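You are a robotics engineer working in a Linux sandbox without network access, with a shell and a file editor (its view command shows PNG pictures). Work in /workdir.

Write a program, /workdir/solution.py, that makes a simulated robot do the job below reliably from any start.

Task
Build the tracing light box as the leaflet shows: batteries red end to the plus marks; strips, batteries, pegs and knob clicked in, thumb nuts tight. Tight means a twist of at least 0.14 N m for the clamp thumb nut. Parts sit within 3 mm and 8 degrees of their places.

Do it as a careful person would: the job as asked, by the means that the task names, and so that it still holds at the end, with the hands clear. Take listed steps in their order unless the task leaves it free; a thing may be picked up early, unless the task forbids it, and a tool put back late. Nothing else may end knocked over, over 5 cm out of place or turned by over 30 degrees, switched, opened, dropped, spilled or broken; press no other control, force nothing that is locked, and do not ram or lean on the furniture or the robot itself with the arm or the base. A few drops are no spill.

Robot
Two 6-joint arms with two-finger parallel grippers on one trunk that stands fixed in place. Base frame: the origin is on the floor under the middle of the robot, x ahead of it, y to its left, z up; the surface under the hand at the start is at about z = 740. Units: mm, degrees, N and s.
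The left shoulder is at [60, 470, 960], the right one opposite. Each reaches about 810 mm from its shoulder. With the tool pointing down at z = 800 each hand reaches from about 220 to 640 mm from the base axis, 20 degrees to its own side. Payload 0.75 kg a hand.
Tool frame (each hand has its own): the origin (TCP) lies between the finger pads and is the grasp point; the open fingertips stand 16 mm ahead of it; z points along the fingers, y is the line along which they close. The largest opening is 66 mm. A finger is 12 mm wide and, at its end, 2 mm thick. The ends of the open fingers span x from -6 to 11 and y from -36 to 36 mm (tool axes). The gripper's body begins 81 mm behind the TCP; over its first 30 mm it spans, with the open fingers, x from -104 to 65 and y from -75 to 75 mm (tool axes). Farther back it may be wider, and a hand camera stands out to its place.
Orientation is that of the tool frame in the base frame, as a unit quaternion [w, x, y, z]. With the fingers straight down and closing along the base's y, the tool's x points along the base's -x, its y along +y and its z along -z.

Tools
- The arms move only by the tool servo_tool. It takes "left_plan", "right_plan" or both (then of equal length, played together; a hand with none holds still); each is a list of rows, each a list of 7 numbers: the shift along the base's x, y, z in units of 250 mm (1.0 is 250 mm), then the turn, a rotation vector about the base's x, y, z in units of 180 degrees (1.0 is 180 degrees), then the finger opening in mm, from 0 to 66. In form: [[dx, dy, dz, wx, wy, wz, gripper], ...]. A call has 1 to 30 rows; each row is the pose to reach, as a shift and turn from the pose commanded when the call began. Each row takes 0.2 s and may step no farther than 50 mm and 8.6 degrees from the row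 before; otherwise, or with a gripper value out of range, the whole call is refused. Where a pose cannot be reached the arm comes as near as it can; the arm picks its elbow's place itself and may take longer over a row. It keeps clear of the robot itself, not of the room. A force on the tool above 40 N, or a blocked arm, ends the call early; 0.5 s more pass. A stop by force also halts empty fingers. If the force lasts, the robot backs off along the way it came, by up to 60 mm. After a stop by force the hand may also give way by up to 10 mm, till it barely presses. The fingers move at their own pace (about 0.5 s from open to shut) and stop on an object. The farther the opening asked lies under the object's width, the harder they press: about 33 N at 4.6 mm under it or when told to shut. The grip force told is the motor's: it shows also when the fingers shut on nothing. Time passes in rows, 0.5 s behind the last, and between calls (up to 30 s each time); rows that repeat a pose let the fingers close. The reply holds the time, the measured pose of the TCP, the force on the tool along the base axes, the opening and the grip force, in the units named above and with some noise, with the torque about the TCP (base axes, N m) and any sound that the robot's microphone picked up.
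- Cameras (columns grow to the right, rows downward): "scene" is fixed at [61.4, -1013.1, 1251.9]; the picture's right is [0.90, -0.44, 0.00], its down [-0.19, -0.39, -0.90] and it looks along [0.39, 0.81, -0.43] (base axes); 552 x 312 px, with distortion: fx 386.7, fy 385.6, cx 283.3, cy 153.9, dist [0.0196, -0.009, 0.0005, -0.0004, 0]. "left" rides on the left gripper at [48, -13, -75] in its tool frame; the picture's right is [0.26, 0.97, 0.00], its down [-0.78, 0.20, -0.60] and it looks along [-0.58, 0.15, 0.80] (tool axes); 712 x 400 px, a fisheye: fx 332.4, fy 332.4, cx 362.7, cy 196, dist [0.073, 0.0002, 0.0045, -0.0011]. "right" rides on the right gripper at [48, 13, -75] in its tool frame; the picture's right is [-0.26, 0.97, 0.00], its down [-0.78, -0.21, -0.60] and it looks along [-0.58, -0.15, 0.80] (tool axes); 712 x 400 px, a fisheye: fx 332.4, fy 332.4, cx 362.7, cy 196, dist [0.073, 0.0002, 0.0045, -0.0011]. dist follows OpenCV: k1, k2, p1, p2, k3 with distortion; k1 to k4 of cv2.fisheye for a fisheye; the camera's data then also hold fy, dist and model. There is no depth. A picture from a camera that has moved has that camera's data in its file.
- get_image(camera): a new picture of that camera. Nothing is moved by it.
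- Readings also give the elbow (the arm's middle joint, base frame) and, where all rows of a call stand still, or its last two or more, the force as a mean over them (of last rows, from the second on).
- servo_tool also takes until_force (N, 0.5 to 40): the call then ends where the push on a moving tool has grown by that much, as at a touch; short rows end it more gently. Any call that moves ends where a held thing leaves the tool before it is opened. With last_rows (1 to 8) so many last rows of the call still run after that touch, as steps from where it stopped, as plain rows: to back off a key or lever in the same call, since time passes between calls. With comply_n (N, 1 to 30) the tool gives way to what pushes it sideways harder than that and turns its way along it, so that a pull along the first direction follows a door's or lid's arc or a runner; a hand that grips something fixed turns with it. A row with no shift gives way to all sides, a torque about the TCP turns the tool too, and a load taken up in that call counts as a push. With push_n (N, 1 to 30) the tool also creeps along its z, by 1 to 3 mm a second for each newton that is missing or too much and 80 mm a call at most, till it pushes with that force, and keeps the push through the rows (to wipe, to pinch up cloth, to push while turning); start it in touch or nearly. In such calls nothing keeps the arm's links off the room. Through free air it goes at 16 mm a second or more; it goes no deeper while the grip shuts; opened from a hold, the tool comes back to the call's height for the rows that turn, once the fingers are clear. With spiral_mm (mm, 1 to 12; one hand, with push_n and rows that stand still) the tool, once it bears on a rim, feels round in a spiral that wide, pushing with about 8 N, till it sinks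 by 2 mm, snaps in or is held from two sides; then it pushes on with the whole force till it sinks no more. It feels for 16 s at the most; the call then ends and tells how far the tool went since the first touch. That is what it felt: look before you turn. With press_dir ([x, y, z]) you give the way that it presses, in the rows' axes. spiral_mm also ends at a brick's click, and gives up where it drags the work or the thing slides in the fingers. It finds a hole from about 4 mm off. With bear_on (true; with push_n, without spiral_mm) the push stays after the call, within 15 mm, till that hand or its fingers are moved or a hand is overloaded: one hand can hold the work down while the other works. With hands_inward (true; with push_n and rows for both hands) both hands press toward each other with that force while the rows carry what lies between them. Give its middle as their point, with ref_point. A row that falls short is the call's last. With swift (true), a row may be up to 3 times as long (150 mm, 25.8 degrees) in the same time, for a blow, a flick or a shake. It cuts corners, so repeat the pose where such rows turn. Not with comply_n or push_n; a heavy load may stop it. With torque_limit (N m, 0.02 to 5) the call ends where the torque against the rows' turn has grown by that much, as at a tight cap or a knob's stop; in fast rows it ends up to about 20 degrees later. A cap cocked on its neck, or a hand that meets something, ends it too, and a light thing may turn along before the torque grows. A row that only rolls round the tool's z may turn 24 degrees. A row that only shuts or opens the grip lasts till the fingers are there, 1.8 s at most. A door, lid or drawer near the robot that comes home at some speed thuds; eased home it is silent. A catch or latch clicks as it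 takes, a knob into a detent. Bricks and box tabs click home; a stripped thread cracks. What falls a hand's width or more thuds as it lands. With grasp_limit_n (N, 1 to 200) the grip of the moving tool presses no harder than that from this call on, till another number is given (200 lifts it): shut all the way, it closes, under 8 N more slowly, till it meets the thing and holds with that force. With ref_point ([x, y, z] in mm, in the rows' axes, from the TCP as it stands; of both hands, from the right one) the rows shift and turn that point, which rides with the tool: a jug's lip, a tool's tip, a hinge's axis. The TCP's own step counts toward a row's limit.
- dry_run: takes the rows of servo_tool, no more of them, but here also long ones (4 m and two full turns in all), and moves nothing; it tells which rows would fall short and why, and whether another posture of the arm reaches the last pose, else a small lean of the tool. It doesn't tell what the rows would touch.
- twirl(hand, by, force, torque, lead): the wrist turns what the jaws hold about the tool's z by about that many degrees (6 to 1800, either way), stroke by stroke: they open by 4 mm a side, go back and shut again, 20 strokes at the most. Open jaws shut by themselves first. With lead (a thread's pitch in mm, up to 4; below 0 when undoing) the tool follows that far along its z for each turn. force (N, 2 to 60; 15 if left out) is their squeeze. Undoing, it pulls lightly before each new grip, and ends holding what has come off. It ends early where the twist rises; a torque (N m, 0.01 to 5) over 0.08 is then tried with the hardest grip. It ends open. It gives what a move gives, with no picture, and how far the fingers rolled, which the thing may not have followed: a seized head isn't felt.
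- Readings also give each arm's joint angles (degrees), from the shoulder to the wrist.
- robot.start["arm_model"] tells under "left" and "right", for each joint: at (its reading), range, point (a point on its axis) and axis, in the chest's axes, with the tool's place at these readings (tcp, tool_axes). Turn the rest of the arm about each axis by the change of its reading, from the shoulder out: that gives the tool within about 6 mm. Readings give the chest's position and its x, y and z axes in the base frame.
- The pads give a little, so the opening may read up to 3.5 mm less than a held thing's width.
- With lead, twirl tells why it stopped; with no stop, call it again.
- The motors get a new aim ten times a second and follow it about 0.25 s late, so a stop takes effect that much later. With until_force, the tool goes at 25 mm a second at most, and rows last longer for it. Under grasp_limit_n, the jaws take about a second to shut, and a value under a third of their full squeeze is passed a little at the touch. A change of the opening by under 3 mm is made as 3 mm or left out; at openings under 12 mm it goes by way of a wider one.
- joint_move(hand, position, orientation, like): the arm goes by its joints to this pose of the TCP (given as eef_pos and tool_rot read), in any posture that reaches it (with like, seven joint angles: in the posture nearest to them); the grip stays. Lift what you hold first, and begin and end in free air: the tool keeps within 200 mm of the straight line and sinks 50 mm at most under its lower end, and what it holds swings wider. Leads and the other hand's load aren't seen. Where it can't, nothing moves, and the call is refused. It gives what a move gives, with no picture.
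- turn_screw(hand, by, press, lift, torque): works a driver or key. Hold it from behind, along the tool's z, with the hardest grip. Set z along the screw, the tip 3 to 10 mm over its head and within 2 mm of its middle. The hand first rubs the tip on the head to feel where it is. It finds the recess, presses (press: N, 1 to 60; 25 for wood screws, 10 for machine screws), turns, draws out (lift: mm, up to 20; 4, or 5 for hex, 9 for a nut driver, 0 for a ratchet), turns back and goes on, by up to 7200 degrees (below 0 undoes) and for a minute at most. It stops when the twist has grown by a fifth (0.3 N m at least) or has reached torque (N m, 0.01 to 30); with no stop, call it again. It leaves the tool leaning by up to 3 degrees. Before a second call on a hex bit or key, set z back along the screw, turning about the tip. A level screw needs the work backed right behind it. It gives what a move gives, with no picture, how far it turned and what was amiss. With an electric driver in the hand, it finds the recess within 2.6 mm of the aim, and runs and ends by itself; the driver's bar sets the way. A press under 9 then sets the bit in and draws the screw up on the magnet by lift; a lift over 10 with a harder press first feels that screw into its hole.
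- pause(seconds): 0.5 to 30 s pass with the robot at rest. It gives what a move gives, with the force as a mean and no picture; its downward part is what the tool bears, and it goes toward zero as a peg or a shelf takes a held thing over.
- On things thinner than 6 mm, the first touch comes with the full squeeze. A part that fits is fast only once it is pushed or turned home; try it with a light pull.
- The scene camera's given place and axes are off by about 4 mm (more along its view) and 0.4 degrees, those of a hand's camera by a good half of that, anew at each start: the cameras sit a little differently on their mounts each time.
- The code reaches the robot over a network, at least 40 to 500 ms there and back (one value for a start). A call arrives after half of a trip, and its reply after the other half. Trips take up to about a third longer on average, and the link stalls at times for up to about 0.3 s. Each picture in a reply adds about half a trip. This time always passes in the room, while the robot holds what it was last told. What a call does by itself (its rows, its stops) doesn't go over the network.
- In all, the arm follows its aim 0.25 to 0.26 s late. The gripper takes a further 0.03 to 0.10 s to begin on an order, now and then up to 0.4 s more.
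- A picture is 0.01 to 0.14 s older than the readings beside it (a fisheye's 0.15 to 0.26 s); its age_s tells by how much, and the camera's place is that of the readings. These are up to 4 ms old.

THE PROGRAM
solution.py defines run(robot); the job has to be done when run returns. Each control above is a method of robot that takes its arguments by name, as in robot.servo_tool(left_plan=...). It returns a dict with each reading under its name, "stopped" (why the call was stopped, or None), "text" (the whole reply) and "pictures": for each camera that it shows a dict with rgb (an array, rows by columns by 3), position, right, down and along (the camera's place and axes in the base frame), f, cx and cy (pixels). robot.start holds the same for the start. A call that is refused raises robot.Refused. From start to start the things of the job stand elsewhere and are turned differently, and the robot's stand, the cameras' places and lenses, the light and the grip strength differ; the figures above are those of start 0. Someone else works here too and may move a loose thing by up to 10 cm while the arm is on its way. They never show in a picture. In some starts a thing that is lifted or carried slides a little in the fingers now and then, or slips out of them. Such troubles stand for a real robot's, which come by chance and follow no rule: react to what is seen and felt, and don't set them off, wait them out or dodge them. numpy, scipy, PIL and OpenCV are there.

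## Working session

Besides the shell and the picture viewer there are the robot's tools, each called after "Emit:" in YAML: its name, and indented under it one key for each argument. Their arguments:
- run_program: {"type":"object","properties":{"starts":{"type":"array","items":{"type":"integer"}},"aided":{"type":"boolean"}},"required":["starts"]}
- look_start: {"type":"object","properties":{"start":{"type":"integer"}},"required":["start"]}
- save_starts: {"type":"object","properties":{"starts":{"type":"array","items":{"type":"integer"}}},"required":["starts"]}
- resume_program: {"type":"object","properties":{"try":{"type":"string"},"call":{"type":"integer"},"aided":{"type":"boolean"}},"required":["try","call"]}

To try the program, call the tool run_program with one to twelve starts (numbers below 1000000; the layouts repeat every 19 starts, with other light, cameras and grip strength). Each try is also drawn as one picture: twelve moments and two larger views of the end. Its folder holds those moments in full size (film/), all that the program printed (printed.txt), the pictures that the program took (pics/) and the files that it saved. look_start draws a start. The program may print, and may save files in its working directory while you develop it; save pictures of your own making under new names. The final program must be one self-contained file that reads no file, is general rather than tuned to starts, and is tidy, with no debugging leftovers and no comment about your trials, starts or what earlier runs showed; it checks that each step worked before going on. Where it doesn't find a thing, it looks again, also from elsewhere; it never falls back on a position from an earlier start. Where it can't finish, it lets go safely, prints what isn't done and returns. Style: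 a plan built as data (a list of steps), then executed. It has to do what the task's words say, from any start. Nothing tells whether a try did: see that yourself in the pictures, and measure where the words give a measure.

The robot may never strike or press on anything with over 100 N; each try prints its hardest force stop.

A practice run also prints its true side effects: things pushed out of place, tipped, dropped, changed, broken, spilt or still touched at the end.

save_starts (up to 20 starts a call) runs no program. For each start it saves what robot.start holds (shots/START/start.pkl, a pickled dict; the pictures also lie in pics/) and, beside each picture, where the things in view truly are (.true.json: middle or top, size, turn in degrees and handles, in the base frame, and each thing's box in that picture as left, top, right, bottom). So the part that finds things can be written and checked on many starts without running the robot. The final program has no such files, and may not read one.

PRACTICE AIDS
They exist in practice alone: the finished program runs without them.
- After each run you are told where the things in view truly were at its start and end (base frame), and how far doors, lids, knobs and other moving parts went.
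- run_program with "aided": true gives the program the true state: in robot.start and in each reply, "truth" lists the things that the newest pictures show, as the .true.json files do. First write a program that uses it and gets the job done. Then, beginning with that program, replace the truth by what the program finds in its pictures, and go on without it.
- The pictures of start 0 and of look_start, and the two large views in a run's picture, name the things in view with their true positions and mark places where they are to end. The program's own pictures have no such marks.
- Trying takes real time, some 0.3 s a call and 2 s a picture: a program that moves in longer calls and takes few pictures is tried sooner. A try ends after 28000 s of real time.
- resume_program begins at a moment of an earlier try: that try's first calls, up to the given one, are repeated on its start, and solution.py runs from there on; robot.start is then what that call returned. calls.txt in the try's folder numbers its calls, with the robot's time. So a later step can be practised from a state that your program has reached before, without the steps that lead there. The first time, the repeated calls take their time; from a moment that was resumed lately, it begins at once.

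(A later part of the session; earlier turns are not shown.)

```bash
cd /workdir && cat src/f_rig.py src/g_arm.py
```

```text
# ----------------------------------------------------------------------------------------------
# What is known of the robot's errors and of its place at the board
# ----------------------------------------------------------------------------------------------

class Calibration:
    """A Kalman filter. For each arm: joint offsets, joint play and camera mount; then the base's pose."""

    OFFSET = np.array([1.0, 1.0, 1.0, 2.2, 2.2, 2.2])
    PLAY = np.array([0.08, 0.05, 0.05, 0.15, 0.12, 0.15])
    MOUNT = np.array([2.0, 2.0, 2.0, 0.2, 0.2, 0.2])
    BASE = np.array([40.0, 40.0, 8.0, 0.05, 0.05, 5.0])
    FIRST = dict(left=0, right=18)

    def __init__(self):
        self.base = pose((0, 0, -749))
        self.state = np.zeros(42)
        self.spread = np.diag(np.r_[np.tile(np.r_[self.OFFSET, self.PLAY, self.MOUNT], 2), self.BASE] ** 2)

    def offsets(self, side, state=None):
        own = (self.state if state is None else state)[self.FIRST[side]:]
        return own[:6] + own[6:12]

    def mount(self, side, state=None):
        return moved(camera_mount(side), (self.state if state is None else state)[self.FIRST[side] + 12:][:6])

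    def base_pose(self, state=None):
        return moved(HERE, (self.state if state is None else state)[36:]) @ self.base

    def tool(self, side, joints, told, state=None):
        """The tool's pose at the board, from its joint angles and its pose as told."""
        bent = links(side, joints + self.offsets(side, state))[0] @ inv(links(side, joints)[0])
        return self.base_pose(state) @ bent @ told

    def camera(self, side, joints, told, state=None):
        return self.tool(side, joints, told, state) @ self.mount(side, state)

    def board_slopes(self, side, joints, told):
        """How the board seems to step in a picture for a change of each entry of the state."""
        here = self.camera(side, joints, told)
        slopes = np.zeros((6, 42))
        for k in np.r_[self.FIRST[side]:self.FIRST[side] + 18, 36:42]:
            there = self.camera(side, joints, told, self.state + 1e-3 * np.eye(42)[k])
            slopes[:, k] = gap(HERE, here @ inv(there)) / 1e-3
        return slopes

    def learn(self, slopes, step, information):
        """Takes in a step that was fitted with this filter's own spread as its prior."""
        gain = self.spread @ slopes.T
        prior = slopes @ gain
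        self.state = self.state + gain @ np.linalg.solve(prior, step)
        self.spread = self.spread - gain @ np.linalg.solve(np.eye(6) + information @ prior, information) @ gain.T
        self.spread = (self.spread + self.spread.T) / 2

    def arm_moved(self, side, change):
        """The play in the joints is the less known the farther they have turned."""
        own = self.FIRST[side] + 6 + np.arange(6)
        kept = np.ones(42)
        kept[own] = np.exp(-(np.abs(change) + 0.2 * np.abs(change).max()) / 8)
        self.state *= kept
        self.spread *= np.outer(kept, kept)
        self.spread[own, own] += self.PLAY ** 2 * (1 - kept[own] ** 2)

    def board_moved(self, by, degrees):
        self.spread[36:, 36:] += np.diag(np.array([by, by, 0, 0, 0, degrees]) ** 2)


def is_mat(rgb):
    r, g, b = np.moveaxis(rgb, -1, 0)
    return (g > 1.1 * r + 3) & (g > 1.02 * b) & (g > 45)


def rough_board(pictures):
    """The board's pose in the pictures' frame to a few centimetres, from where they show the green mat."""
    cell, size = 6, 260
    votes, seen = np.zeros((size, size), np.float32), np.zeros((size, size), np.float32)
    centre = np.mean([p.pose[:2, 3] for p in pictures], 0)
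    ground = np.dstack([*np.meshgrid(*[(np.arange(size) - size / 2) * cell] * 2), np.zeros((size, size))])
    ground[..., :2] += centre
    for picture in pictures:
        pixels = picture.project(ground)
        shown = picture.shows(pixels) & (np.linalg.norm(ground - picture.pose[:3, 3], axis=2) < 2.5 * picture.pose[2, 3])
        votes += shown * np.where(is_mat(picture.colours(pixels)), 1.0, -0.6)
        seen += shown
    best = (0.0, None)
    for yaw in range(-24, 25, 3):
        x, y, _ = np.moveaxis((ground - np.r_[centre, 0])[50:-50, 50:-50] @ rot(Z, yaw), -1, 0)
        mat = (x > MAT_X[0]) & (x < MAT_X[1]) & (y > MAT_Y[0]) & (y < MAT_Y[1])
        template = (mat & ~((np.abs(x) < 85) & (y > -180) & (y < 95))).astype(np.float32)
        _, score, _, at = cv2.minMaxLoc(cv2.matchTemplate(votes / np.maximum(seen, 1), template, cv2.TM_CCORR))
        if score > best[0]:
            best = score, pose(np.r_[centre + (np.array(at) - 50) * cell, 0], rot(Z, yaw))
    return best[1] if best[0] > 300 else None


def finger_step(picture, mount, opening, spread):
    """The step of the camera's mount that lays the fingers' edges on those in the picture, with its information."""
    along = [np.linspace(0.04, 0.85, 22), np.linspace(0.2, 0.8, 8), np.linspace(0.04, 0.85, 22)]
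    points = np.vstack([a + (b - a) * u[:, None] for (a, b), u in zip(FINGER_EDGES, along)])
    runs = np.repeat(unit(FINGER_EDGES[:, 1] - FINGER_EDGES[:, 0]), [len(u) for u in along], axis=0)
    ahead, inner = (np.vstack(both_fingers(p, opening)) for p in (points + 0.3 * runs, np.tile((3, 3, 3), (len(points), 1))))
    points = np.vstack(both_fingers(points, opening))
    step, information = np.zeros(6), np.zeros((6, 6))
    for reach in (18, 9, 4, 2):
        def pixels_at(where, change):
            return picture.pixel(apply(inv(moved(mount, step + change)), where))
        pixels = pixels_at(points, 0)
        normal = unit(pixels_at(ahead, 0) - pixels)[:, ::-1] * (1, -1)
        normal *= np.sign(((pixels - pixels_at(inner, 0)) * normal).sum(1))[:, None]
        steps = np.arange(-reach - 2, reach + 2.1, 0.25)
        grey = picture.colours(pixels[:, None] + steps[:, None] * normal[:, None]).mean(2).clip(1) + 60
        rise = np.log(grey[:, 8:] / grey[:, :-8]) * (grey[:, :-8] < 190)
        near = np.exp(-0.5 * ((np.arange(rise.shape[1]) - rise.argmax(1)[:, None]) / 5) ** 2)
        share = near * np.maximum(grey[:, 8:] - grey[:, :-8], 0) ** 2
        offset = (share * steps[4:-4]).sum(1) / (share.sum(1) + 1e-9)
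        slopes = np.column_stack([((pixels_at(points, 0.01 * e) - pixels) * normal).sum(1) / 0.01 for e in np.eye(6)])
        change, information, like = settle(slopes, offset[:, None], 1.0 * (rise.max(1) > 0.2)[:, None], np.linalg.inv(spread),
                                           -step, np.zeros((1, 6)), np.geomspace(reach / 1.5, 0.8, 6))
        step = step + change
    return (step, information) if like.mean() > 0.55 else None
# ----------------------------------------------------------------------------------------------
# Moving a soft arm
# ----------------------------------------------------------------------------------------------

STIFFNESS = np.array([1350.0, 2270.0, 1400.0, 500.0, 500.0, 500.0])   # N mm for a degree
ROW_UNITS = np.array([250, 250, 250, 180, 180, 180])
REACH, LEAST_PITCH, OPEN = 603.0, 6.0, 66.0


def give(side, joints):
    """By how many degrees each joint sags under the arm's weight, and how far friction holds it back."""
    tool, elbow, wrist, axes = links(side, joints)
    hand = wrist + 100 * tool[:3, 2]

    def torque(joint, pivot, at):
        return axes[joint] @ np.cross(at - pivot, -Z)
    sag = np.array([0, 0.00245 * torque(1, shoulder(side), hand), 0.0019 * torque(2, elbow, hand),
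                    0.005 * torque(3, wrist, hand), 0.005 * torque(4, wrist, hand), 0])
    return sag, np.array([0.31, 0.12, 0.26, 0.15, 0.12, 0.15]) + np.array([0, 0.5, 0.25, 0.2, 0.2, 0]) * np.abs(sag)


def eased(count):
    u = np.arange(1, count + 1) / count
    return u * u * (3 - 2 * u)


class Arm:
    """One arm. Poses are those of the tool at the board; joint angles are as the arm reads them."""

    def __init__(self, robot, calibration, side):
        self.robot, self.calibration, self.side = robot, calibration, side
        self.joints, self.command, self.held, self.hold = None, None, None, None
        self.lag = np.zeros((2, 6))
        self.take(robot.start)
        self.jaws = min(OPEN, round(self.opening))

    def take(self, reply):
        def read(name):
            return reply[f"{self.side}_{name}"]
        joints = np.delete(np.array(read("joint angles"), float), 2)
        if self.joints is not None:
            self.calibration.arm_moved(self.side, joints - self.joints)
        self.joints, self.opening, self.reply = joints, read("opening"), reply
        self.told = pose(read("eef_pos"), Rotation.from_quat(np.roll(read("tool_rot"), -1)).as_matrix())
        self.wrench = np.r_[read("contact_force"), read("ft_torque")]

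    @property
    def tool(self):
        return self.calibration.tool(self.side, self.joints, self.told)

    def tool_at(self, joints):
        return self.calibration.base_pose() @ links(self.side, joints + self.calibration.offsets(self.side))[0]

    def leeway(self, tools):
        """For tool poses: the joint angles, and the mm or degrees that they leave to the nearest limit."""
        offsets = self.calibration.offsets(self.side)
        joints, stretch = postures(self.side, inv(self.calibration.base_pose()) @ tools)
        joints = joints - offsets
        spare = np.minimum(joints - JOINT_LOW, JOINT_HIGH - joints).min(-1)
        return joints, np.minimum(np.minimum(spare, joints[..., 4] - LEAST_PITCH), np.minimum(REACH - stretch, 1.5 * (joints[..., 2] - 20)))

    def solve(self, tool, spare=4.0):
        """The joint angles for a tool pose, or None where the arm cannot take it."""
        joints, leeway = self.leeway(tool)
        return joints if leeway > spare else None

    def exact_joints(self):
        """The joint angles, more finely than they are read."""
        slopes = jacobian(self.side, self.joints)[:3, :3]
        miss = self.told[:3, 3] - links(self.side, self.joints)[0][:3, 3]
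        return self.joints + np.r_[np.linalg.solve(slopes.T @ slopes + 4 * np.eye(3), slopes.T @ miss), 0, 0, 0]

    def bend(self, joints, force, torque=(0, 0, 0), at=None):
        """How far the motors' aim must lie beyond these angles for the tool to press so (N, N mm)."""
        tool = self.tool_at(joints)
        torque = torque + np.cross(np.zeros(3) if at is None else at - tool[:3, 3], force)
        to_base = self.calibration.base_pose()[:3, :3]
        return np.r_[np.degrees(np.asarray(force, float) @ to_base), torque @ to_base] @ jacobian(self.side, joints) / STIFFNESS

    def aim(self, joints, way=0):
        """What the motors must be told for the arm to come to these angles, each joint moving its way."""
        sag, band = give(self.side, joints)
        return joints - sag - self.lag[0] + way * np.maximum(band + self.lag[1], 0.05)

    def anchor(self):
        """Gives the motors a known aim at which the arm stays where it is."""
        self.command = self.aim(self.exact_joints())
        tool = links(self.side, self.command)[0]
        self.take(self.robot.joint_move(hand=self.side, position=tool[:3, 3].tolist(),
                                        orientation=np.roll(Rotation.from_matrix(tool[:3, :3]).as_quat(), 1).tolist(),
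                                        like=np.insert(self.command, 2, 0).tolist()))

    def send(self, aims, jaws=None, **options):
        """Plays aims for the motors, a row each or more; tells whether they all ran."""
        jaws = np.broadcast_to(self.jaws if jaws is None else jaws, len(aims))
        rows, last = [], self.command
        for aim, width in zip(aims, jaws):
            step = gap(links(self.side, last)[0], links(self.side, aim)[0])
            count = int(max(norm(step[:3]) / 44, norm(step[3:]) / 7.8)) + 1
            rows += [(last + (aim - last) * (k + 1) / count, float(width)) for k in range(count)]
            last = aim
        for first in range(0, len(rows), 30):
            part, start = rows[first:first + 30], links(self.side, self.command)[0]
            plan = [(gap(start, links(self.side, aim)[0]) / ROW_UNITS).tolist() + [width] for aim, width in part]
            self.take(self.robot.servo_tool(**{self.side + "_plan": plan}, **options))
            self.command, self.jaws = part[-1]
            if self.reply["stopped"] or "out of reach" in self.reply["text"]:
                self.anchor()
                return False
        return True

    def leading(self, path):
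        """The aims that take the arm along a path of joint angles and leave it at rest at its end."""
        aims, last, way = [], self.exact_joints(), np.zeros(6)
        for joints in path:
            way = np.where(np.abs(joints - last) > 0.025, np.sign(joints - last), way * (np.abs(joints - path[-1]) > 1e-9))
            aims.append(self.aim(joints, way))
            last = np.where(np.abs(joints - last) > 0.025, joints, last)
        final = np.array([np.sign(next((d for d in steps[::-1] if abs(d) > 0.025), 0))
                          for steps in (path[-1] - np.vstack([self.exact_joints(), path])).T])
        return aims[:-1] + [self.aim(path[-1], final)] * 3 + [self.aim(path[-1], 0.3 * final)], final

    def follow(self, path, jaws=None):
        aims, way = self.leading(path)
        return self.send(aims, jaws), way

    def sweep(self, corners, speed=30.0):
        """Joint angles along straight lines in joint space, about speed mm a row, easing in and out."""
        corners = np.array([self.exact_joints(), *corners])
        lengths = [max(norm(jacobian(self.side, (a + b) / 2)[:3] @ (b - a)), 4 * np.abs(b - a).max(), 1e-6)
                   for a, b in zip(corners, corners[1:])]
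        marks = np.r_[0, np.cumsum(lengths)]
        at = eased(int(marks[-1] / speed) + 2) * marks[-1]
        return np.column_stack([np.interp(at, marks, column) for column in corners.T])

    def line(self, start, end, count):
        """Joint angles along a straight line of the tool; None where that leaves the arm's reach."""
        path = [self.solve(moved(start, gap(start, end) * u), 0) for u in eased(count)]
        return None if any(joints is None for joints in path) else np.array(path)

    def glide(self, end, speed=8.0, jaws=None):
        """Moves the tool in a straight line, about speed mm a row."""
        step = gap(self.tool, end)
        path = self.line(self.tool, end, int(max(norm(step[:3]), 2.5 * norm(step[3:])) / speed) + 2)
        if path is None:
            raise Trouble("a place is out of reach")
        return self.follow(path, jaws)[0]

    def home_in(self, tool, within=0.6, tries=5):
        """Brings the fingertips to rest where they are in this tool pose; gives how far off they stay."""
        for attempt in range(tries + 1):
            miss, turn = apply(tool, TIP) - apply(self.tool, TIP), gap(self.tool, tool)[3:]
            wanted = self.solve(tool, 0)
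            if attempt == tries or wanted is None or (norm(miss) < within and norm(turn) < 0.8):
                return norm(miss)
            here = self.exact_joints()
            if norm(turn) < 0.5:
                slopes = np.column_stack([apply(self.tool_at(here + 0.01 * e), TIP) - apply(self.tool_at(here), TIP)
                                          for e in np.eye(6)[:3]]) / 0.01
                wanted = here + np.r_[np.linalg.solve(slopes.T @ slopes + 0.3 * np.eye(3), slopes.T @ miss), 0, 0, 0]
            done, way = self.follow(np.array([wanted]))
            if done:
                over = (self.exact_joints() - wanted) * np.abs(way)
                self.lag += np.clip([over, -over * way], -0.4, 0.4) * 0.25

    def set_jaws(self, width, **options):
        self.send([self.command] * 2, width, **options)
```

```bash
cd /workdir && cat src/i_find.py src/k_world.py
```

```text
# ----------------------------------------------------------------------------------------------
# Finding the parts
# ----------------------------------------------------------------------------------------------

CELL = 2.0
MAP_X, MAP_Y = np.arange(-250, 290, CELL), np.arange(-640, 520, CELL)
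MAP = np.dstack(np.meshgrid(MAP_X, MAP_Y, indexing="ij"))
LEAFLET = Shape([block((-3, 0), (-210, 210), (0, 297), "white"), block((-1, 120), (-205, 205), (0, 60), "white")], 50)
LEAFLET_LEAN = 20


def ramp(value, zero, one):
    return np.clip((value - zero) / (one - zero), 0, 1)


def paint_images(picture):
    """For each paint, how much each pixel looks like it, from 0 to 1, judged against what lies around."""
    rgb = picture.image
    r, g, b = np.moveaxis(rgb, -1, 0)
    top = np.maximum(np.maximum(r, g), b) + 8
    ruddy, yellow = (r - g) / top, (g - b) / top
    rows, columns = top.shape
    pixels = np.dstack(np.meshgrid(np.arange(1.5, columns, 4), np.arange(1.5, rows, 4)))
    _, solid, normal = (scene := Scene([(BOARD, HERE)])).cast(picture.pose[:3, 3], picture.rays(pixels).reshape(-1, 3))
    behind = scene.looks(solid, normal)[0].reshape(pixels.shape[:2])

    def whole(small):
        return cv2.resize(small.astype(np.float32), (columns, rows))

    def table_mean(image):
        use = ((behind == PAINT["table"]) & picture.free[1::4, 1::4] & (np.abs(yellow[1::4, 1::4] - 0.15) < 0.17)).astype(np.float32)
        return whole(cv2.GaussianBlur(use * image[1::4, 1::4], (0, 0), 9) / (cv2.GaussianBlur(use, (0, 0), 9) + 1e-6))
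    mat, wood = whole(behind == PAINT["mat"]), whole(ndimage.binary_dilation(behind == PAINT["wood"]))
    table = whole(behind == PAINT["table"])
    warm = table * np.maximum(table_mean(ruddy + yellow), 0.07) + wood * (1 - table) * 0.3 + (1 - table) * (1 - wood) * 0.4
    pale = ramp((ruddy + yellow) / warm, 0.75, 0.45) * ramp(ruddy, -0.11, -0.05)
    least = np.maximum(0.16 + 0.16 * wood, table * (table_mean(ruddy) + 0.1))
    glare = mat * (1 - wood) * ramp(g, 205, 235) * ramp(ruddy, -0.04, 0)
    return dict(
        blue=ramp(yellow, -0.1, -0.2),
        red=ramp(ruddy, 0.3, 0.5) * ramp(yellow, 0.16, 0.08),
        orange=ramp(ruddy - least, 0, 0.09) * ramp(yellow, 0.08, 0.16) * ramp(yellow - ruddy, 0.16, 0.08),
        brass=np.maximum(ramp(yellow - 0.1 * (1 - mat), 0.17, 0.28) * ramp(yellow - ruddy, 0.06, 0.16), 0.6 * glare),
        black=ramp(top, 165, 120) * ramp(np.maximum(np.abs(ruddy), np.abs(ruddy + yellow)), 0.2, 0.1) * ramp(ruddy, -0.15, -0.09),
        led=ramp(yellow - table * table_mean(yellow), 0.04, 0.12) * ramp(ruddy, 0.14, 0.08) * ramp(ruddy, -0.1, -0.05) * ramp(g, 120, 160),
        white=pale * ramp(top, 115, 160), grey=pale * ramp(top, 60, 90))


def likeness(picture, paints, pixels):
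    """How much the picture looks like any of these paints at the pixels."""
    if picture.paints is None:
        picture.paints = {name: (255 * image).astype(np.uint8) for name, image in paint_images(picture).items()}
    grid = np.asarray(pixels, np.float32).reshape(len(pixels), -1, 2)
    found = [cv2.remap(picture.paints[name], grid[..., 0], grid[..., 1], cv2.INTER_LINEAR) for name in paints]
    return np.max(found, axis=0).reshape(pixels.shape[:-1]) / 255


def height_map(bodies):
    """The level of the broad surfaces of these bodies over the map's cells."""
    scene, heights = Scene(bodies), np.full(MAP.shape[:2], TABLE_LEVEL, np.float32)
    for middle, reach in zip(scene.middle, scene.extent):
        if min(reach[:2]) > 8:
            under = np.ix_(np.abs(MAP_X - middle[0]) <= reach[0], np.abs(MAP_Y - middle[1]) <= reach[1])
            heights[under] = np.maximum(heights[under], middle[2] + reach[2])
    return heights


HEIGHTS = height_map([(BOARD, HERE)])


def paint_map(pictures, paints, heights):
    """How much each cell of the map, at these heights, looks like the paints, and whether it was seen."""
    ground = np.dstack([MAP, heights])
    total, weight = np.zeros(heights.shape), np.zeros(heights.shape)
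    for picture in pictures:
        eye = picture.pose[:3, 3]
        near = tuple(slice(*np.searchsorted(axis, (at - 2 * eye[2], at + 2 * eye[2]))) for axis, at in zip((MAP_X, MAP_Y), eye))
        if ground[near].size:
            pixels, ray = picture.project(ground[near]), ground[near] - eye
            steep = picture.shows(pixels) * ramp(-unit(ray)[..., 2], 0.45, 0.95) ** 2 * (250 / np.linalg.norm(ray, axis=2)) ** 2
            total[near] += steep * likeness(picture, paints, pixels)
            weight[near] += steep
    return (total / np.maximum(weight, 1e-3)).astype(np.float32), (weight > 0.01).astype(np.float32)


def find_leaflet(pictures):
    """The pose of the leaflet's stand, by its lower edge."""
    pale, seen = paint_map(pictures, ("grey",), np.full(MAP.shape[:2], TABLE_LEVEL))
    pale = (pale - 0.4) * seen * (MAP[..., 0] > MAT_X[1])
    grid, best = np.dstack(np.meshgrid(np.arange(-50, 51), np.arange(-120, 121), indexing="ij")) * CELL, (0, None)
    for yaw in range(-16, 17, 2):
        x, y = np.moveaxis(grid @ rot(Z, yaw)[:2, :2], -1, 0)
        template = ((np.abs(y) < 208) & (np.abs(x) < 20)) * np.sign(x) - ((np.abs(np.abs(y) - 220) < 12) & (x > 0) & (x < 20))
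        _, score, _, (j, i) = cv2.minMaxLoc(cv2.filter2D(pale, -1, template.astype(np.float32), borderType=cv2.BORDER_CONSTANT))
        if score > best[0]:
            best = score, pose((MAP_X[i], MAP_Y[j], TABLE_LEVEL), rot(Z, yaw) @ rot(Y, LEAFLET_LEAN))
    return best[1] if best[0] > 500 else None


def candidates(kind, pictures, heights, allowed):
    """Places and headings, best first, where the pictures show a patch of the kind's size and paints."""
    length, width, tall = np.ptp(kind.shape.skin @ kind.rests[0][0].T, axis=0)
    patch, seen = paint_map(pictures, [name for name in kind.paints if name != "grey"], heights + kind.raised + 0.7 * tall)
    half = int(np.hypot(length, width) / 2 / CELL) + 12
    grid = np.dstack(np.meshgrid(*[np.arange(-half, half + 1) * CELL] * 2, indexing="ij"))
    responses, yaws = [], np.arange(0, 180, 6) if max(length, width) > 40 else np.arange(0, 180, 45)
    for yaw in yaws:
        out = (np.abs(grid @ rot(Z, yaw)[:2, :2]) - (length / 2, width / 2)).max(2)
        inner, ring = (cv2.filter2D(patch, -1, k) / np.maximum(cv2.filter2D(seen, -1, k), least) for mask, least in
                       ((out < -0.5, 0.7), ((out > 5) & (out < 15), 0.3)) for k in [(mask / mask.sum()).astype(np.float32)])
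        responses.append(inner - 1.3 * ring)
    best = np.max(responses, axis=0) * allowed
    peaks = np.argwhere((best == ndimage.maximum_filter(best, 7)) & (best > 0.17))
    return [(np.r_[MAP[i, j], heights[i, j] + kind.raised], yaws[np.argmax([r[i, j] for r in responses])])
            for i, j in sorted(peaks, key=lambda peak: -best[tuple(peak)])]


def evidence(kind, T, views):
    """How well the colours in the views bear out a part at this pose, up to 1."""
    score, weight = 0.0, 0.0
    for picture, others in views:
        outline = picture.project(apply(T, kind.shape.skin))
        scale = picture.focal[0] / norm(T[:3, 3] - picture.pose[:3, 3])
        step = max(np.sqrt(cv2.contourArea(cv2.convexHull(outline.astype(np.float32))) / 350), 0.9)
        margin = int(max(4 * scale / step, 2))
        low = np.maximum(outline.min(0) - margin * step, 0)
        high = np.minimum(outline.max(0) + margin * step, picture.free.shape[::-1])
        if (high - low < 2 * step).any():
            continue
        pixels = np.dstack(np.meshgrid(np.arange(low[0], high[0], step), np.arange(low[1], high[1], step)))
        hull = np.zeros(pixels.shape[:2], np.uint8)
        cv2.fillConvexPoly(hull, cv2.convexHull(np.round((outline - low) / step).astype(np.int32)), 1)
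        pixels = pixels[(cv2.dilate(hull, np.ones((2 * margin + 1,) * 2, np.uint8)) > 0) & picture.shows(pixels)]
        scene = Scene([(kind.shape, T)] + others)
        _, solid, normal = scene.cast(picture.pose[:3, 3], picture.rays(pixels))
        paint, own = scene.looks(solid, normal)[0], (solid >= 0) & (solid < scene.first[1])
        painted = np.isin(paint, [PAINT[name] for name in kind.paints])
        counted = own & (painted | (normal[:, 2] > 0.7) & (paint == PAINT["alloy"]))
        if counted.sum() > 10:
            inside = likeness(picture, kind.paints, pixels)
            for name in {"blue", "red"} & set(kind.paints):
                inside = np.where(paint == PAINT[name], likeness(picture, [name], pixels), inside)
            around = ~own & ~painted & ~np.isin(paint, (PAINT["alloy"], PAINT["hole"]))
            outside = likeness(picture, [name for name in kind.paints if name not in ("led", "grey")], pixels)
            sharp = counted.sum() * (step / scale) ** 2 * min(scale, 2.5) ** 2
            score += sharp * (inside[counted].sum() - 0.7 * outside[around].sum()) / counted.sum()
            weight += sharp
    return score / max(weight, 1e-9)


def marked(kind, T, views):
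    """How well the views show a small part's LEDs or hole where this pose has them, from -1 to 1; 0 if hidden."""
    shape = kind.shape
    marks = np.flatnonzero(np.isin(shape.paint, (PAINT["led"], PAINT["hole"])))
    if len(marks) == 0 or shape.size > 60:
        return 0.0
    leds = shape.paint[marks[0]] == PAINT["led"]
    around = np.array([(np.cos(a), np.sin(a), 0) for a in np.arange(8) * np.pi / 4])
    votes = [0.0]
    for (picture, others), face in itertools.product(views, BOTH):
        eye = picture.pose[:3, 3]
        sharp = face * unit(eye - T[:3, 3]) @ T[:3, 2] * picture.focal[0] / norm(eye - T[:3, 3])
        if sharp < 0.3:
            continue
        height = (shape.high if face > 0 else shape.low)[2] * Z
        spots = shape.middle[marks] * (1, 1, 0) if leds else 1.6 * around
        points = apply(T, np.vstack([spots, spots + (5, 0, 0) if leds else 6.5 * around]) + height)
        depth = Scene([(shape, T)] + others).cast(eye, unit(points - eye))[0]
        pixels = picture.project(points)
        clear = (picture.shows(pixels) & (depth > np.linalg.norm(points - eye, axis=1) - 1.5)).reshape(2, -1).all(0)
        if clear.sum() >= 3:
            spot, side = picture.colours(pixels).reshape(2, -1, 3)[:, clear] + 10
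            contrast = (np.median(side[:, 2] / side[:, 1] - spot[:, 2] / spot[:, 1]) / 0.05 if leds
                        else (1 - spot.mean() / side.mean()) / 0.1)
            there = abs(shape.middle[marks[0], 2] + face * shape.half[marks[0], 2] - height[2]) < 1
            votes.append((np.clip(contrast - 1, -1, 1) if there else np.clip(1 - contrast, -1, 0)) * min(sharp, 1))
    return float(np.clip(max(votes) + min(votes), -1, 1))


def lying_spread(place, lift, lean, turn):
    return np.diag(np.array([place, place, lift, lean, lean, turn], float) ** 2)


def askew(kind, T):
    """By how many degrees a part is off the nearest of the ways in which it lies on a level surface."""
    if kind.round:
        return min(abs(angle(T[:3, 2], Z) - angle(s * axes[:, 2], Z)) for axes, _ in kind.rests for s in BOTH)
    return min(angle(T[2, :3], s * axes[2]) for axes, _ in kind.rests for s in BOTH)


def on_flat_ground(kind, T):
    """Whether a part at this pose has nothing but level mat or table under it."""
    under = apply(T, kind.shape.skin * 1.1)
    under[:, 2] = level(under) + 4
    return not kind.raised and np.ptp(under[:, 2]) == 0 and Scene([(FITTINGS, HERE)]).distance(under, 5).min() > 2


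def worth_of(kind, fit, views):
    return (evidence(kind, fit.pose, views) + 0.6 * fit.match + 0.25 * marked(kind, fit.pose, views)
            - 0.003 * askew(kind, fit.pose) - 0.03 * (fit.pose[2, 2] < -0.7))


def identify(kind, spot, yaw, views):
    """The best account of a part lying near a spot, of all the ways it can lie: its worth and its fit."""
    guesses, long = [], kind.shape.size > 20
    for rest, (axes, period) in enumerate(kind.rests):
        for turn in yaw + np.arange(0, max(period, 1), 180 if long else 30):
            lying = rot(Z, turn) @ axes
            points = kind.shape.skin @ lying.T
            T = pose(spot - np.r_[(points.min(0) + points.max(0))[:2] / 2, points[:, 2].min()], lying)
            guesses.append((evidence(kind, T, views[:2]), T, rest))
    guesses.sort(key=lambda guess: -guess[0])
    tried, best = [], (-1.0, None)
    for score, T, rest in guesses:
        if tried and (score < max(0.1, guesses[0][0] - 0.3) or tried.count(rest) >= (2 if long else 3)):
            continue
        tried.append(rest)
        lift, lean = (0.8, 1.5) if on_flat_ground(kind, T) else (4, 7)
        fit = fit_body(views, kind.shape, T, lying_spread(4, lift, lean, 6 if long else 14), (10, 4), None, 24)
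        best = max(best, (worth_of(kind, fit, views), fit), key=lambda entry: entry[0])
    return best


def best_views(pictures, point, size, others, count=3):
    """Those of the pictures that show most of what lies about a point."""
    around = point + size * np.array([(np.cos(a), np.sin(a), 0) for a in np.arange(8) * np.pi / 4] + [(0, 0, 0)])
    merits = []
    for picture in pictures:
        ray = point - picture.pose[:3, 3]
        merits.append(picture.shows(picture.project(around)).mean() ** 2 * ramp(-unit(ray)[2], 0.1, 0.8) / norm(ray))
    return [(pictures[k], others) for k in np.argsort(merits)[::-1][:count] if merits[k] > 0.1 * max(merits)]


def search(wanted, pictures, bodies, heights, allowed):
    """The parts that the pictures show besides the given bodies; wanted: so many of each of some like kinds."""
    found, failures, total = [], 0, sum(wanted.values())
    for spot, yaw in candidates(KINDS[next(iter(wanted))], pictures, heights, allowed):
        others = bodies + [(KINDS[name].shape, fit.pose) for _, name, fit in (max(accounts) for accounts in found)]
        if Scene(others).distance(spot[None] + (0, 0, 5))[0] < 1.5:
            continue
        views = best_views(pictures, spot + (0, 0, 5), KINDS[next(iter(wanted))].shape.size, others)
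        accounts = [(worth, name, fit) for name in wanted for worth, fit in [identify(KINDS[name], spot, yaw, views)]]
        if max(accounts)[0] > 0.62 and Scene(others).distance(max(accounts)[2].pose[None, :3, 3])[0] > 1:
            found.append(accounts)
        else:
            failures += 1
        if sum(max(accounts)[0] > 1.0 for accounts in found) >= total or len(found) + failures >= total + 5:
            break
    found = sorted(found, key=lambda accounts: -max(accounts)[0])[:total]
    names = [k for k, count in enumerate(wanted.values()) for _ in range(count)]
    choice = max(set(itertools.permutations(names, len(found))), key=lambda c: sum(a[k][0] for a, k in zip(found, c)))
    return [Thing(name, fit.pose, worth) for worth, name, fit in (accounts[k] for accounts, k in zip(found, choice))]
# ----------------------------------------------------------------------------------------------
# Looking
# ----------------------------------------------------------------------------------------------

SURVEY = dict(left=[(70, 290), (-185, 290), (-185, 90), (80, 70)],
              right=[(-185, -100), (-185, -300), (-185, -490), (60, -480), (90, -310), (90, -130)])
STOCK = [{"panel": 1}, {"scale bar": 1}, {"peg bar": 1}, {"battery": 4}, {"strip": 5}, {"nut": 4},
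         {"flat peg": 2, "round peg": 1}, {"knob": 1}]


class Bench:
    """The two arms, and what is known of the things before them."""

    def __init__(self, robot):
        self.robot, self.calibration, self.things = robot, Calibration(), []
        self.leaflet = pose((140, -20, TABLE_LEVEL), rot(Y, LEAFLET_LEAN))
        self.arms = {side: Arm(robot, self.calibration, side) for side in SIDE}

    def bodies(self, but=None):
        return [(thing.shape, thing.pose) for thing in self.things if thing is not but and thing.pose is not None]

    def snap(self, arm, data=None):
        """A picture of the arm's camera, with the pose that the calibration gives it."""
        picture = Picture(data or self.robot.get_image(camera=arm.side)["pictures"][arm.side])
        picture.reading = arm.side, arm.joints, arm.told
        first = Calibration.FIRST[arm.side] + 12
        own = np.eye(42)[first:first + 6]
        spread = own @ self.calibration.spread @ own.T
        if arm.held is None and arm.opening > 60 and np.trace(spread[:3, :3]) > 0.03:
            found = finger_step(picture, self.calibration.mount(arm.side), arm.opening, spread + np.diag([0.1] * 3 + [1e-4] * 3))
            if found:
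                self.calibration.learn(own, *found)
        picture.free = finger_mask(picture, self.calibration.mount(arm.side), arm.opening)
        picture.pose = self.calibration.camera(*picture.reading)
        return picture

    def register(self, picture):
        """Fits the board in the picture and learns from that; tells whether it fitted."""
        views = [(picture, self.bodies())]
        slopes = self.calibration.board_slopes(*picture.reading)
        spread = slopes @ self.calibration.spread @ slopes.T
        ahead = picture.on_level(picture.centre - (0, 90), 0)
        sway = max(norm(picture.project(apply(moved(HERE, step), ahead)) - picture.project(ahead))
                   for step in np.linalg.cholesky(spread + 1e-9 * np.eye(6)).T)
        if sway > 6:
            rough = fit_body(views, BOARD, HERE, spread, (40, 20), None, 100)
            picture.pose = inv(rough.pose) @ picture.pose
            fit = fit_body(views, BOARD, HERE, spread / 9, (12, 6, 3), GRID, 60)
            fit.pose = rough.pose @ fit.pose
        else:
            fit = fit_body(views, BOARD, HERE, spread, (int(6 + 3 * sway), 3), GRID, 12)
        picture.match = fit.match
        if fit.match < 0.3 or fit.count < 60:
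            picture.pose = self.calibration.camera(*picture.reading)
            return False
        seen = inv(fit.pose) @ self.calibration.camera(*picture.reading)
        self.calibration.learn(slopes, gap(HERE, fit.pose), fit.information / 3)
        picture.pose = seen
        return True

    def look(self, arm):
        picture = self.snap(arm)
        self.register(picture)
        return picture

    def find_board(self):
        pictures = [self.snap(arm, self.robot.start["pictures"][side]) for side, arm in self.arms.items()]
        board = rough_board(pictures)
        self.calibration.base = inv(board) @ self.calibration.base
        self.calibration.spread[36:, 36:] = np.diag(np.array([15, 15, 5, 0.05, 0.05, 3.0]) ** 2)
        for picture in pictures:
            picture.pose = self.calibration.camera(*picture.reading)
            self.register(picture)
        return pictures

    def surroundings(self, but=None):
        return [(BOARD, HERE), (TABLE, HERE), (LEAFLET, self.leaflet), (TRUNK, self.calibration.base_pose())] + self.bodies(but)

    def room(self, scene, tools, opening, load=None, within=25.0):
        """How near the hand, and the points it carries, come to the scene at these tool poses."""
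        return min(min(hand_room(scene, tool, opening, within),
                       within if load is None else scene.distance(apply(tool, load), within).min()) for tool in tools)

    def outward(self, arm, point):
        return heading(point - apply(self.calibration.base_pose(), shoulder(arm.side)))

    def raised(self, arm, joints, by):
        """Joint angles with the hand that much higher, and drawn in as far as the arm needs for that."""
        tool = arm.tool_at(joints)
        inward = -rot(Z, self.outward(arm, tool[:3, 3])) @ X
        options = (arm.solve(shifted(tool, by * Z + back * inward)) for back in (0, 8, 20, 40, 70, -25, -60))
        return next((found for found in options if found is not None), joints)

    def travel(self, arm, joints, jaws=None):
        """Takes the hand to these joint angles through free air."""
        scene = Scene(self.surroundings(arm.held))
        load = None if arm.held is None else apply(arm.hold, arm.held.shape.skin)
        width = max(arm.opening, jaws or 0)
        ends = [arm.exact_joints(), joints]
        needed = min(14, self.room(scene, map(arm.tool_at, ends), width, load) - 2)
        top = max(arm.tool_at(end)[2, 3] for end in ends)
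        best = (-np.inf, None)
        for rise in (None, 0, 35, 80, 140):
            over = [] if rise is None else [self.raised(arm, end, top + rise - arm.tool_at(end)[2, 3]) for end in ends]
            room = self.room(scene, map(arm.tool_at, arm.sweep(over + [joints], 22)), width, load)
            best = max(best, (room, over), key=lambda option: option[0])
            if room >= needed:
                break
        return arm.follow(arm.sweep(best[1] + [joints], 36 if arm.held is None else 28), jaws)[0]

    def park(self, arm):
        joints = arm.solve(self.calibration.base_pose() @ pose((330, -430 * SIDE[arm.side], 990), DOWN))
        if np.abs(joints - arm.joints).max() > 6:
            self.travel(arm, joints)

    def viewpoint(self, arm, point, distance, swing=0):
        """Joint angles from which the arm's camera sees a point clear of the fingers, steeply from above."""
        scene, mount = Scene(self.surroundings(arm.held)), self.calibration.mount(arm.side)
        aim = apply(mount, distance * unit((0, -0.28, 1)))
        for tilt, less in itertools.product((-12, -4, 4, 12, 20, 30, 40), (1, 0.5)):
            axes = rot(Z, self.outward(arm, point)) @ rot(Y, -tilt) @ rot(Z, swing * less) @ DOWN
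            tool = pose(point - axes @ aim, axes)
            joints = arm.solve(tool)
            if joints is not None and self.room(scene, [tool], OPEN) > 18:
                return joints
        return None

    def survey(self):
        pictures = []
        for side, places in SURVEY.items():
            arm = self.arms[side]
            self.make_way(arm)
            for place in places:
                joints = self.viewpoint(arm, np.r_[place, 0.0], 245)
                if joints is not None:
                    self.travel(arm, joints, OPEN)
                    pictures.append(self.look(arm))
        return pictures

    def make_way(self, arm):
        for other in self.arms.values():
            if other is not arm:
                self.park(other)

    def free_cells(self):
        ahead, aside = np.moveaxis((MAP - self.leaflet[:2, 3]) @ rot(Z, heading(self.leaflet[:, 0]))[:2, :2], -1, 0)
        return (ahead < -4) | (np.abs(aside) > 212 + 0.5 * ahead)

    def take_stock(self, pictures):
        for wanted in STOCK:
            self.things += search(wanted, pictures, [(BOARD, HERE)] + self.bodies(), HEIGHTS, self.free_cells())
```

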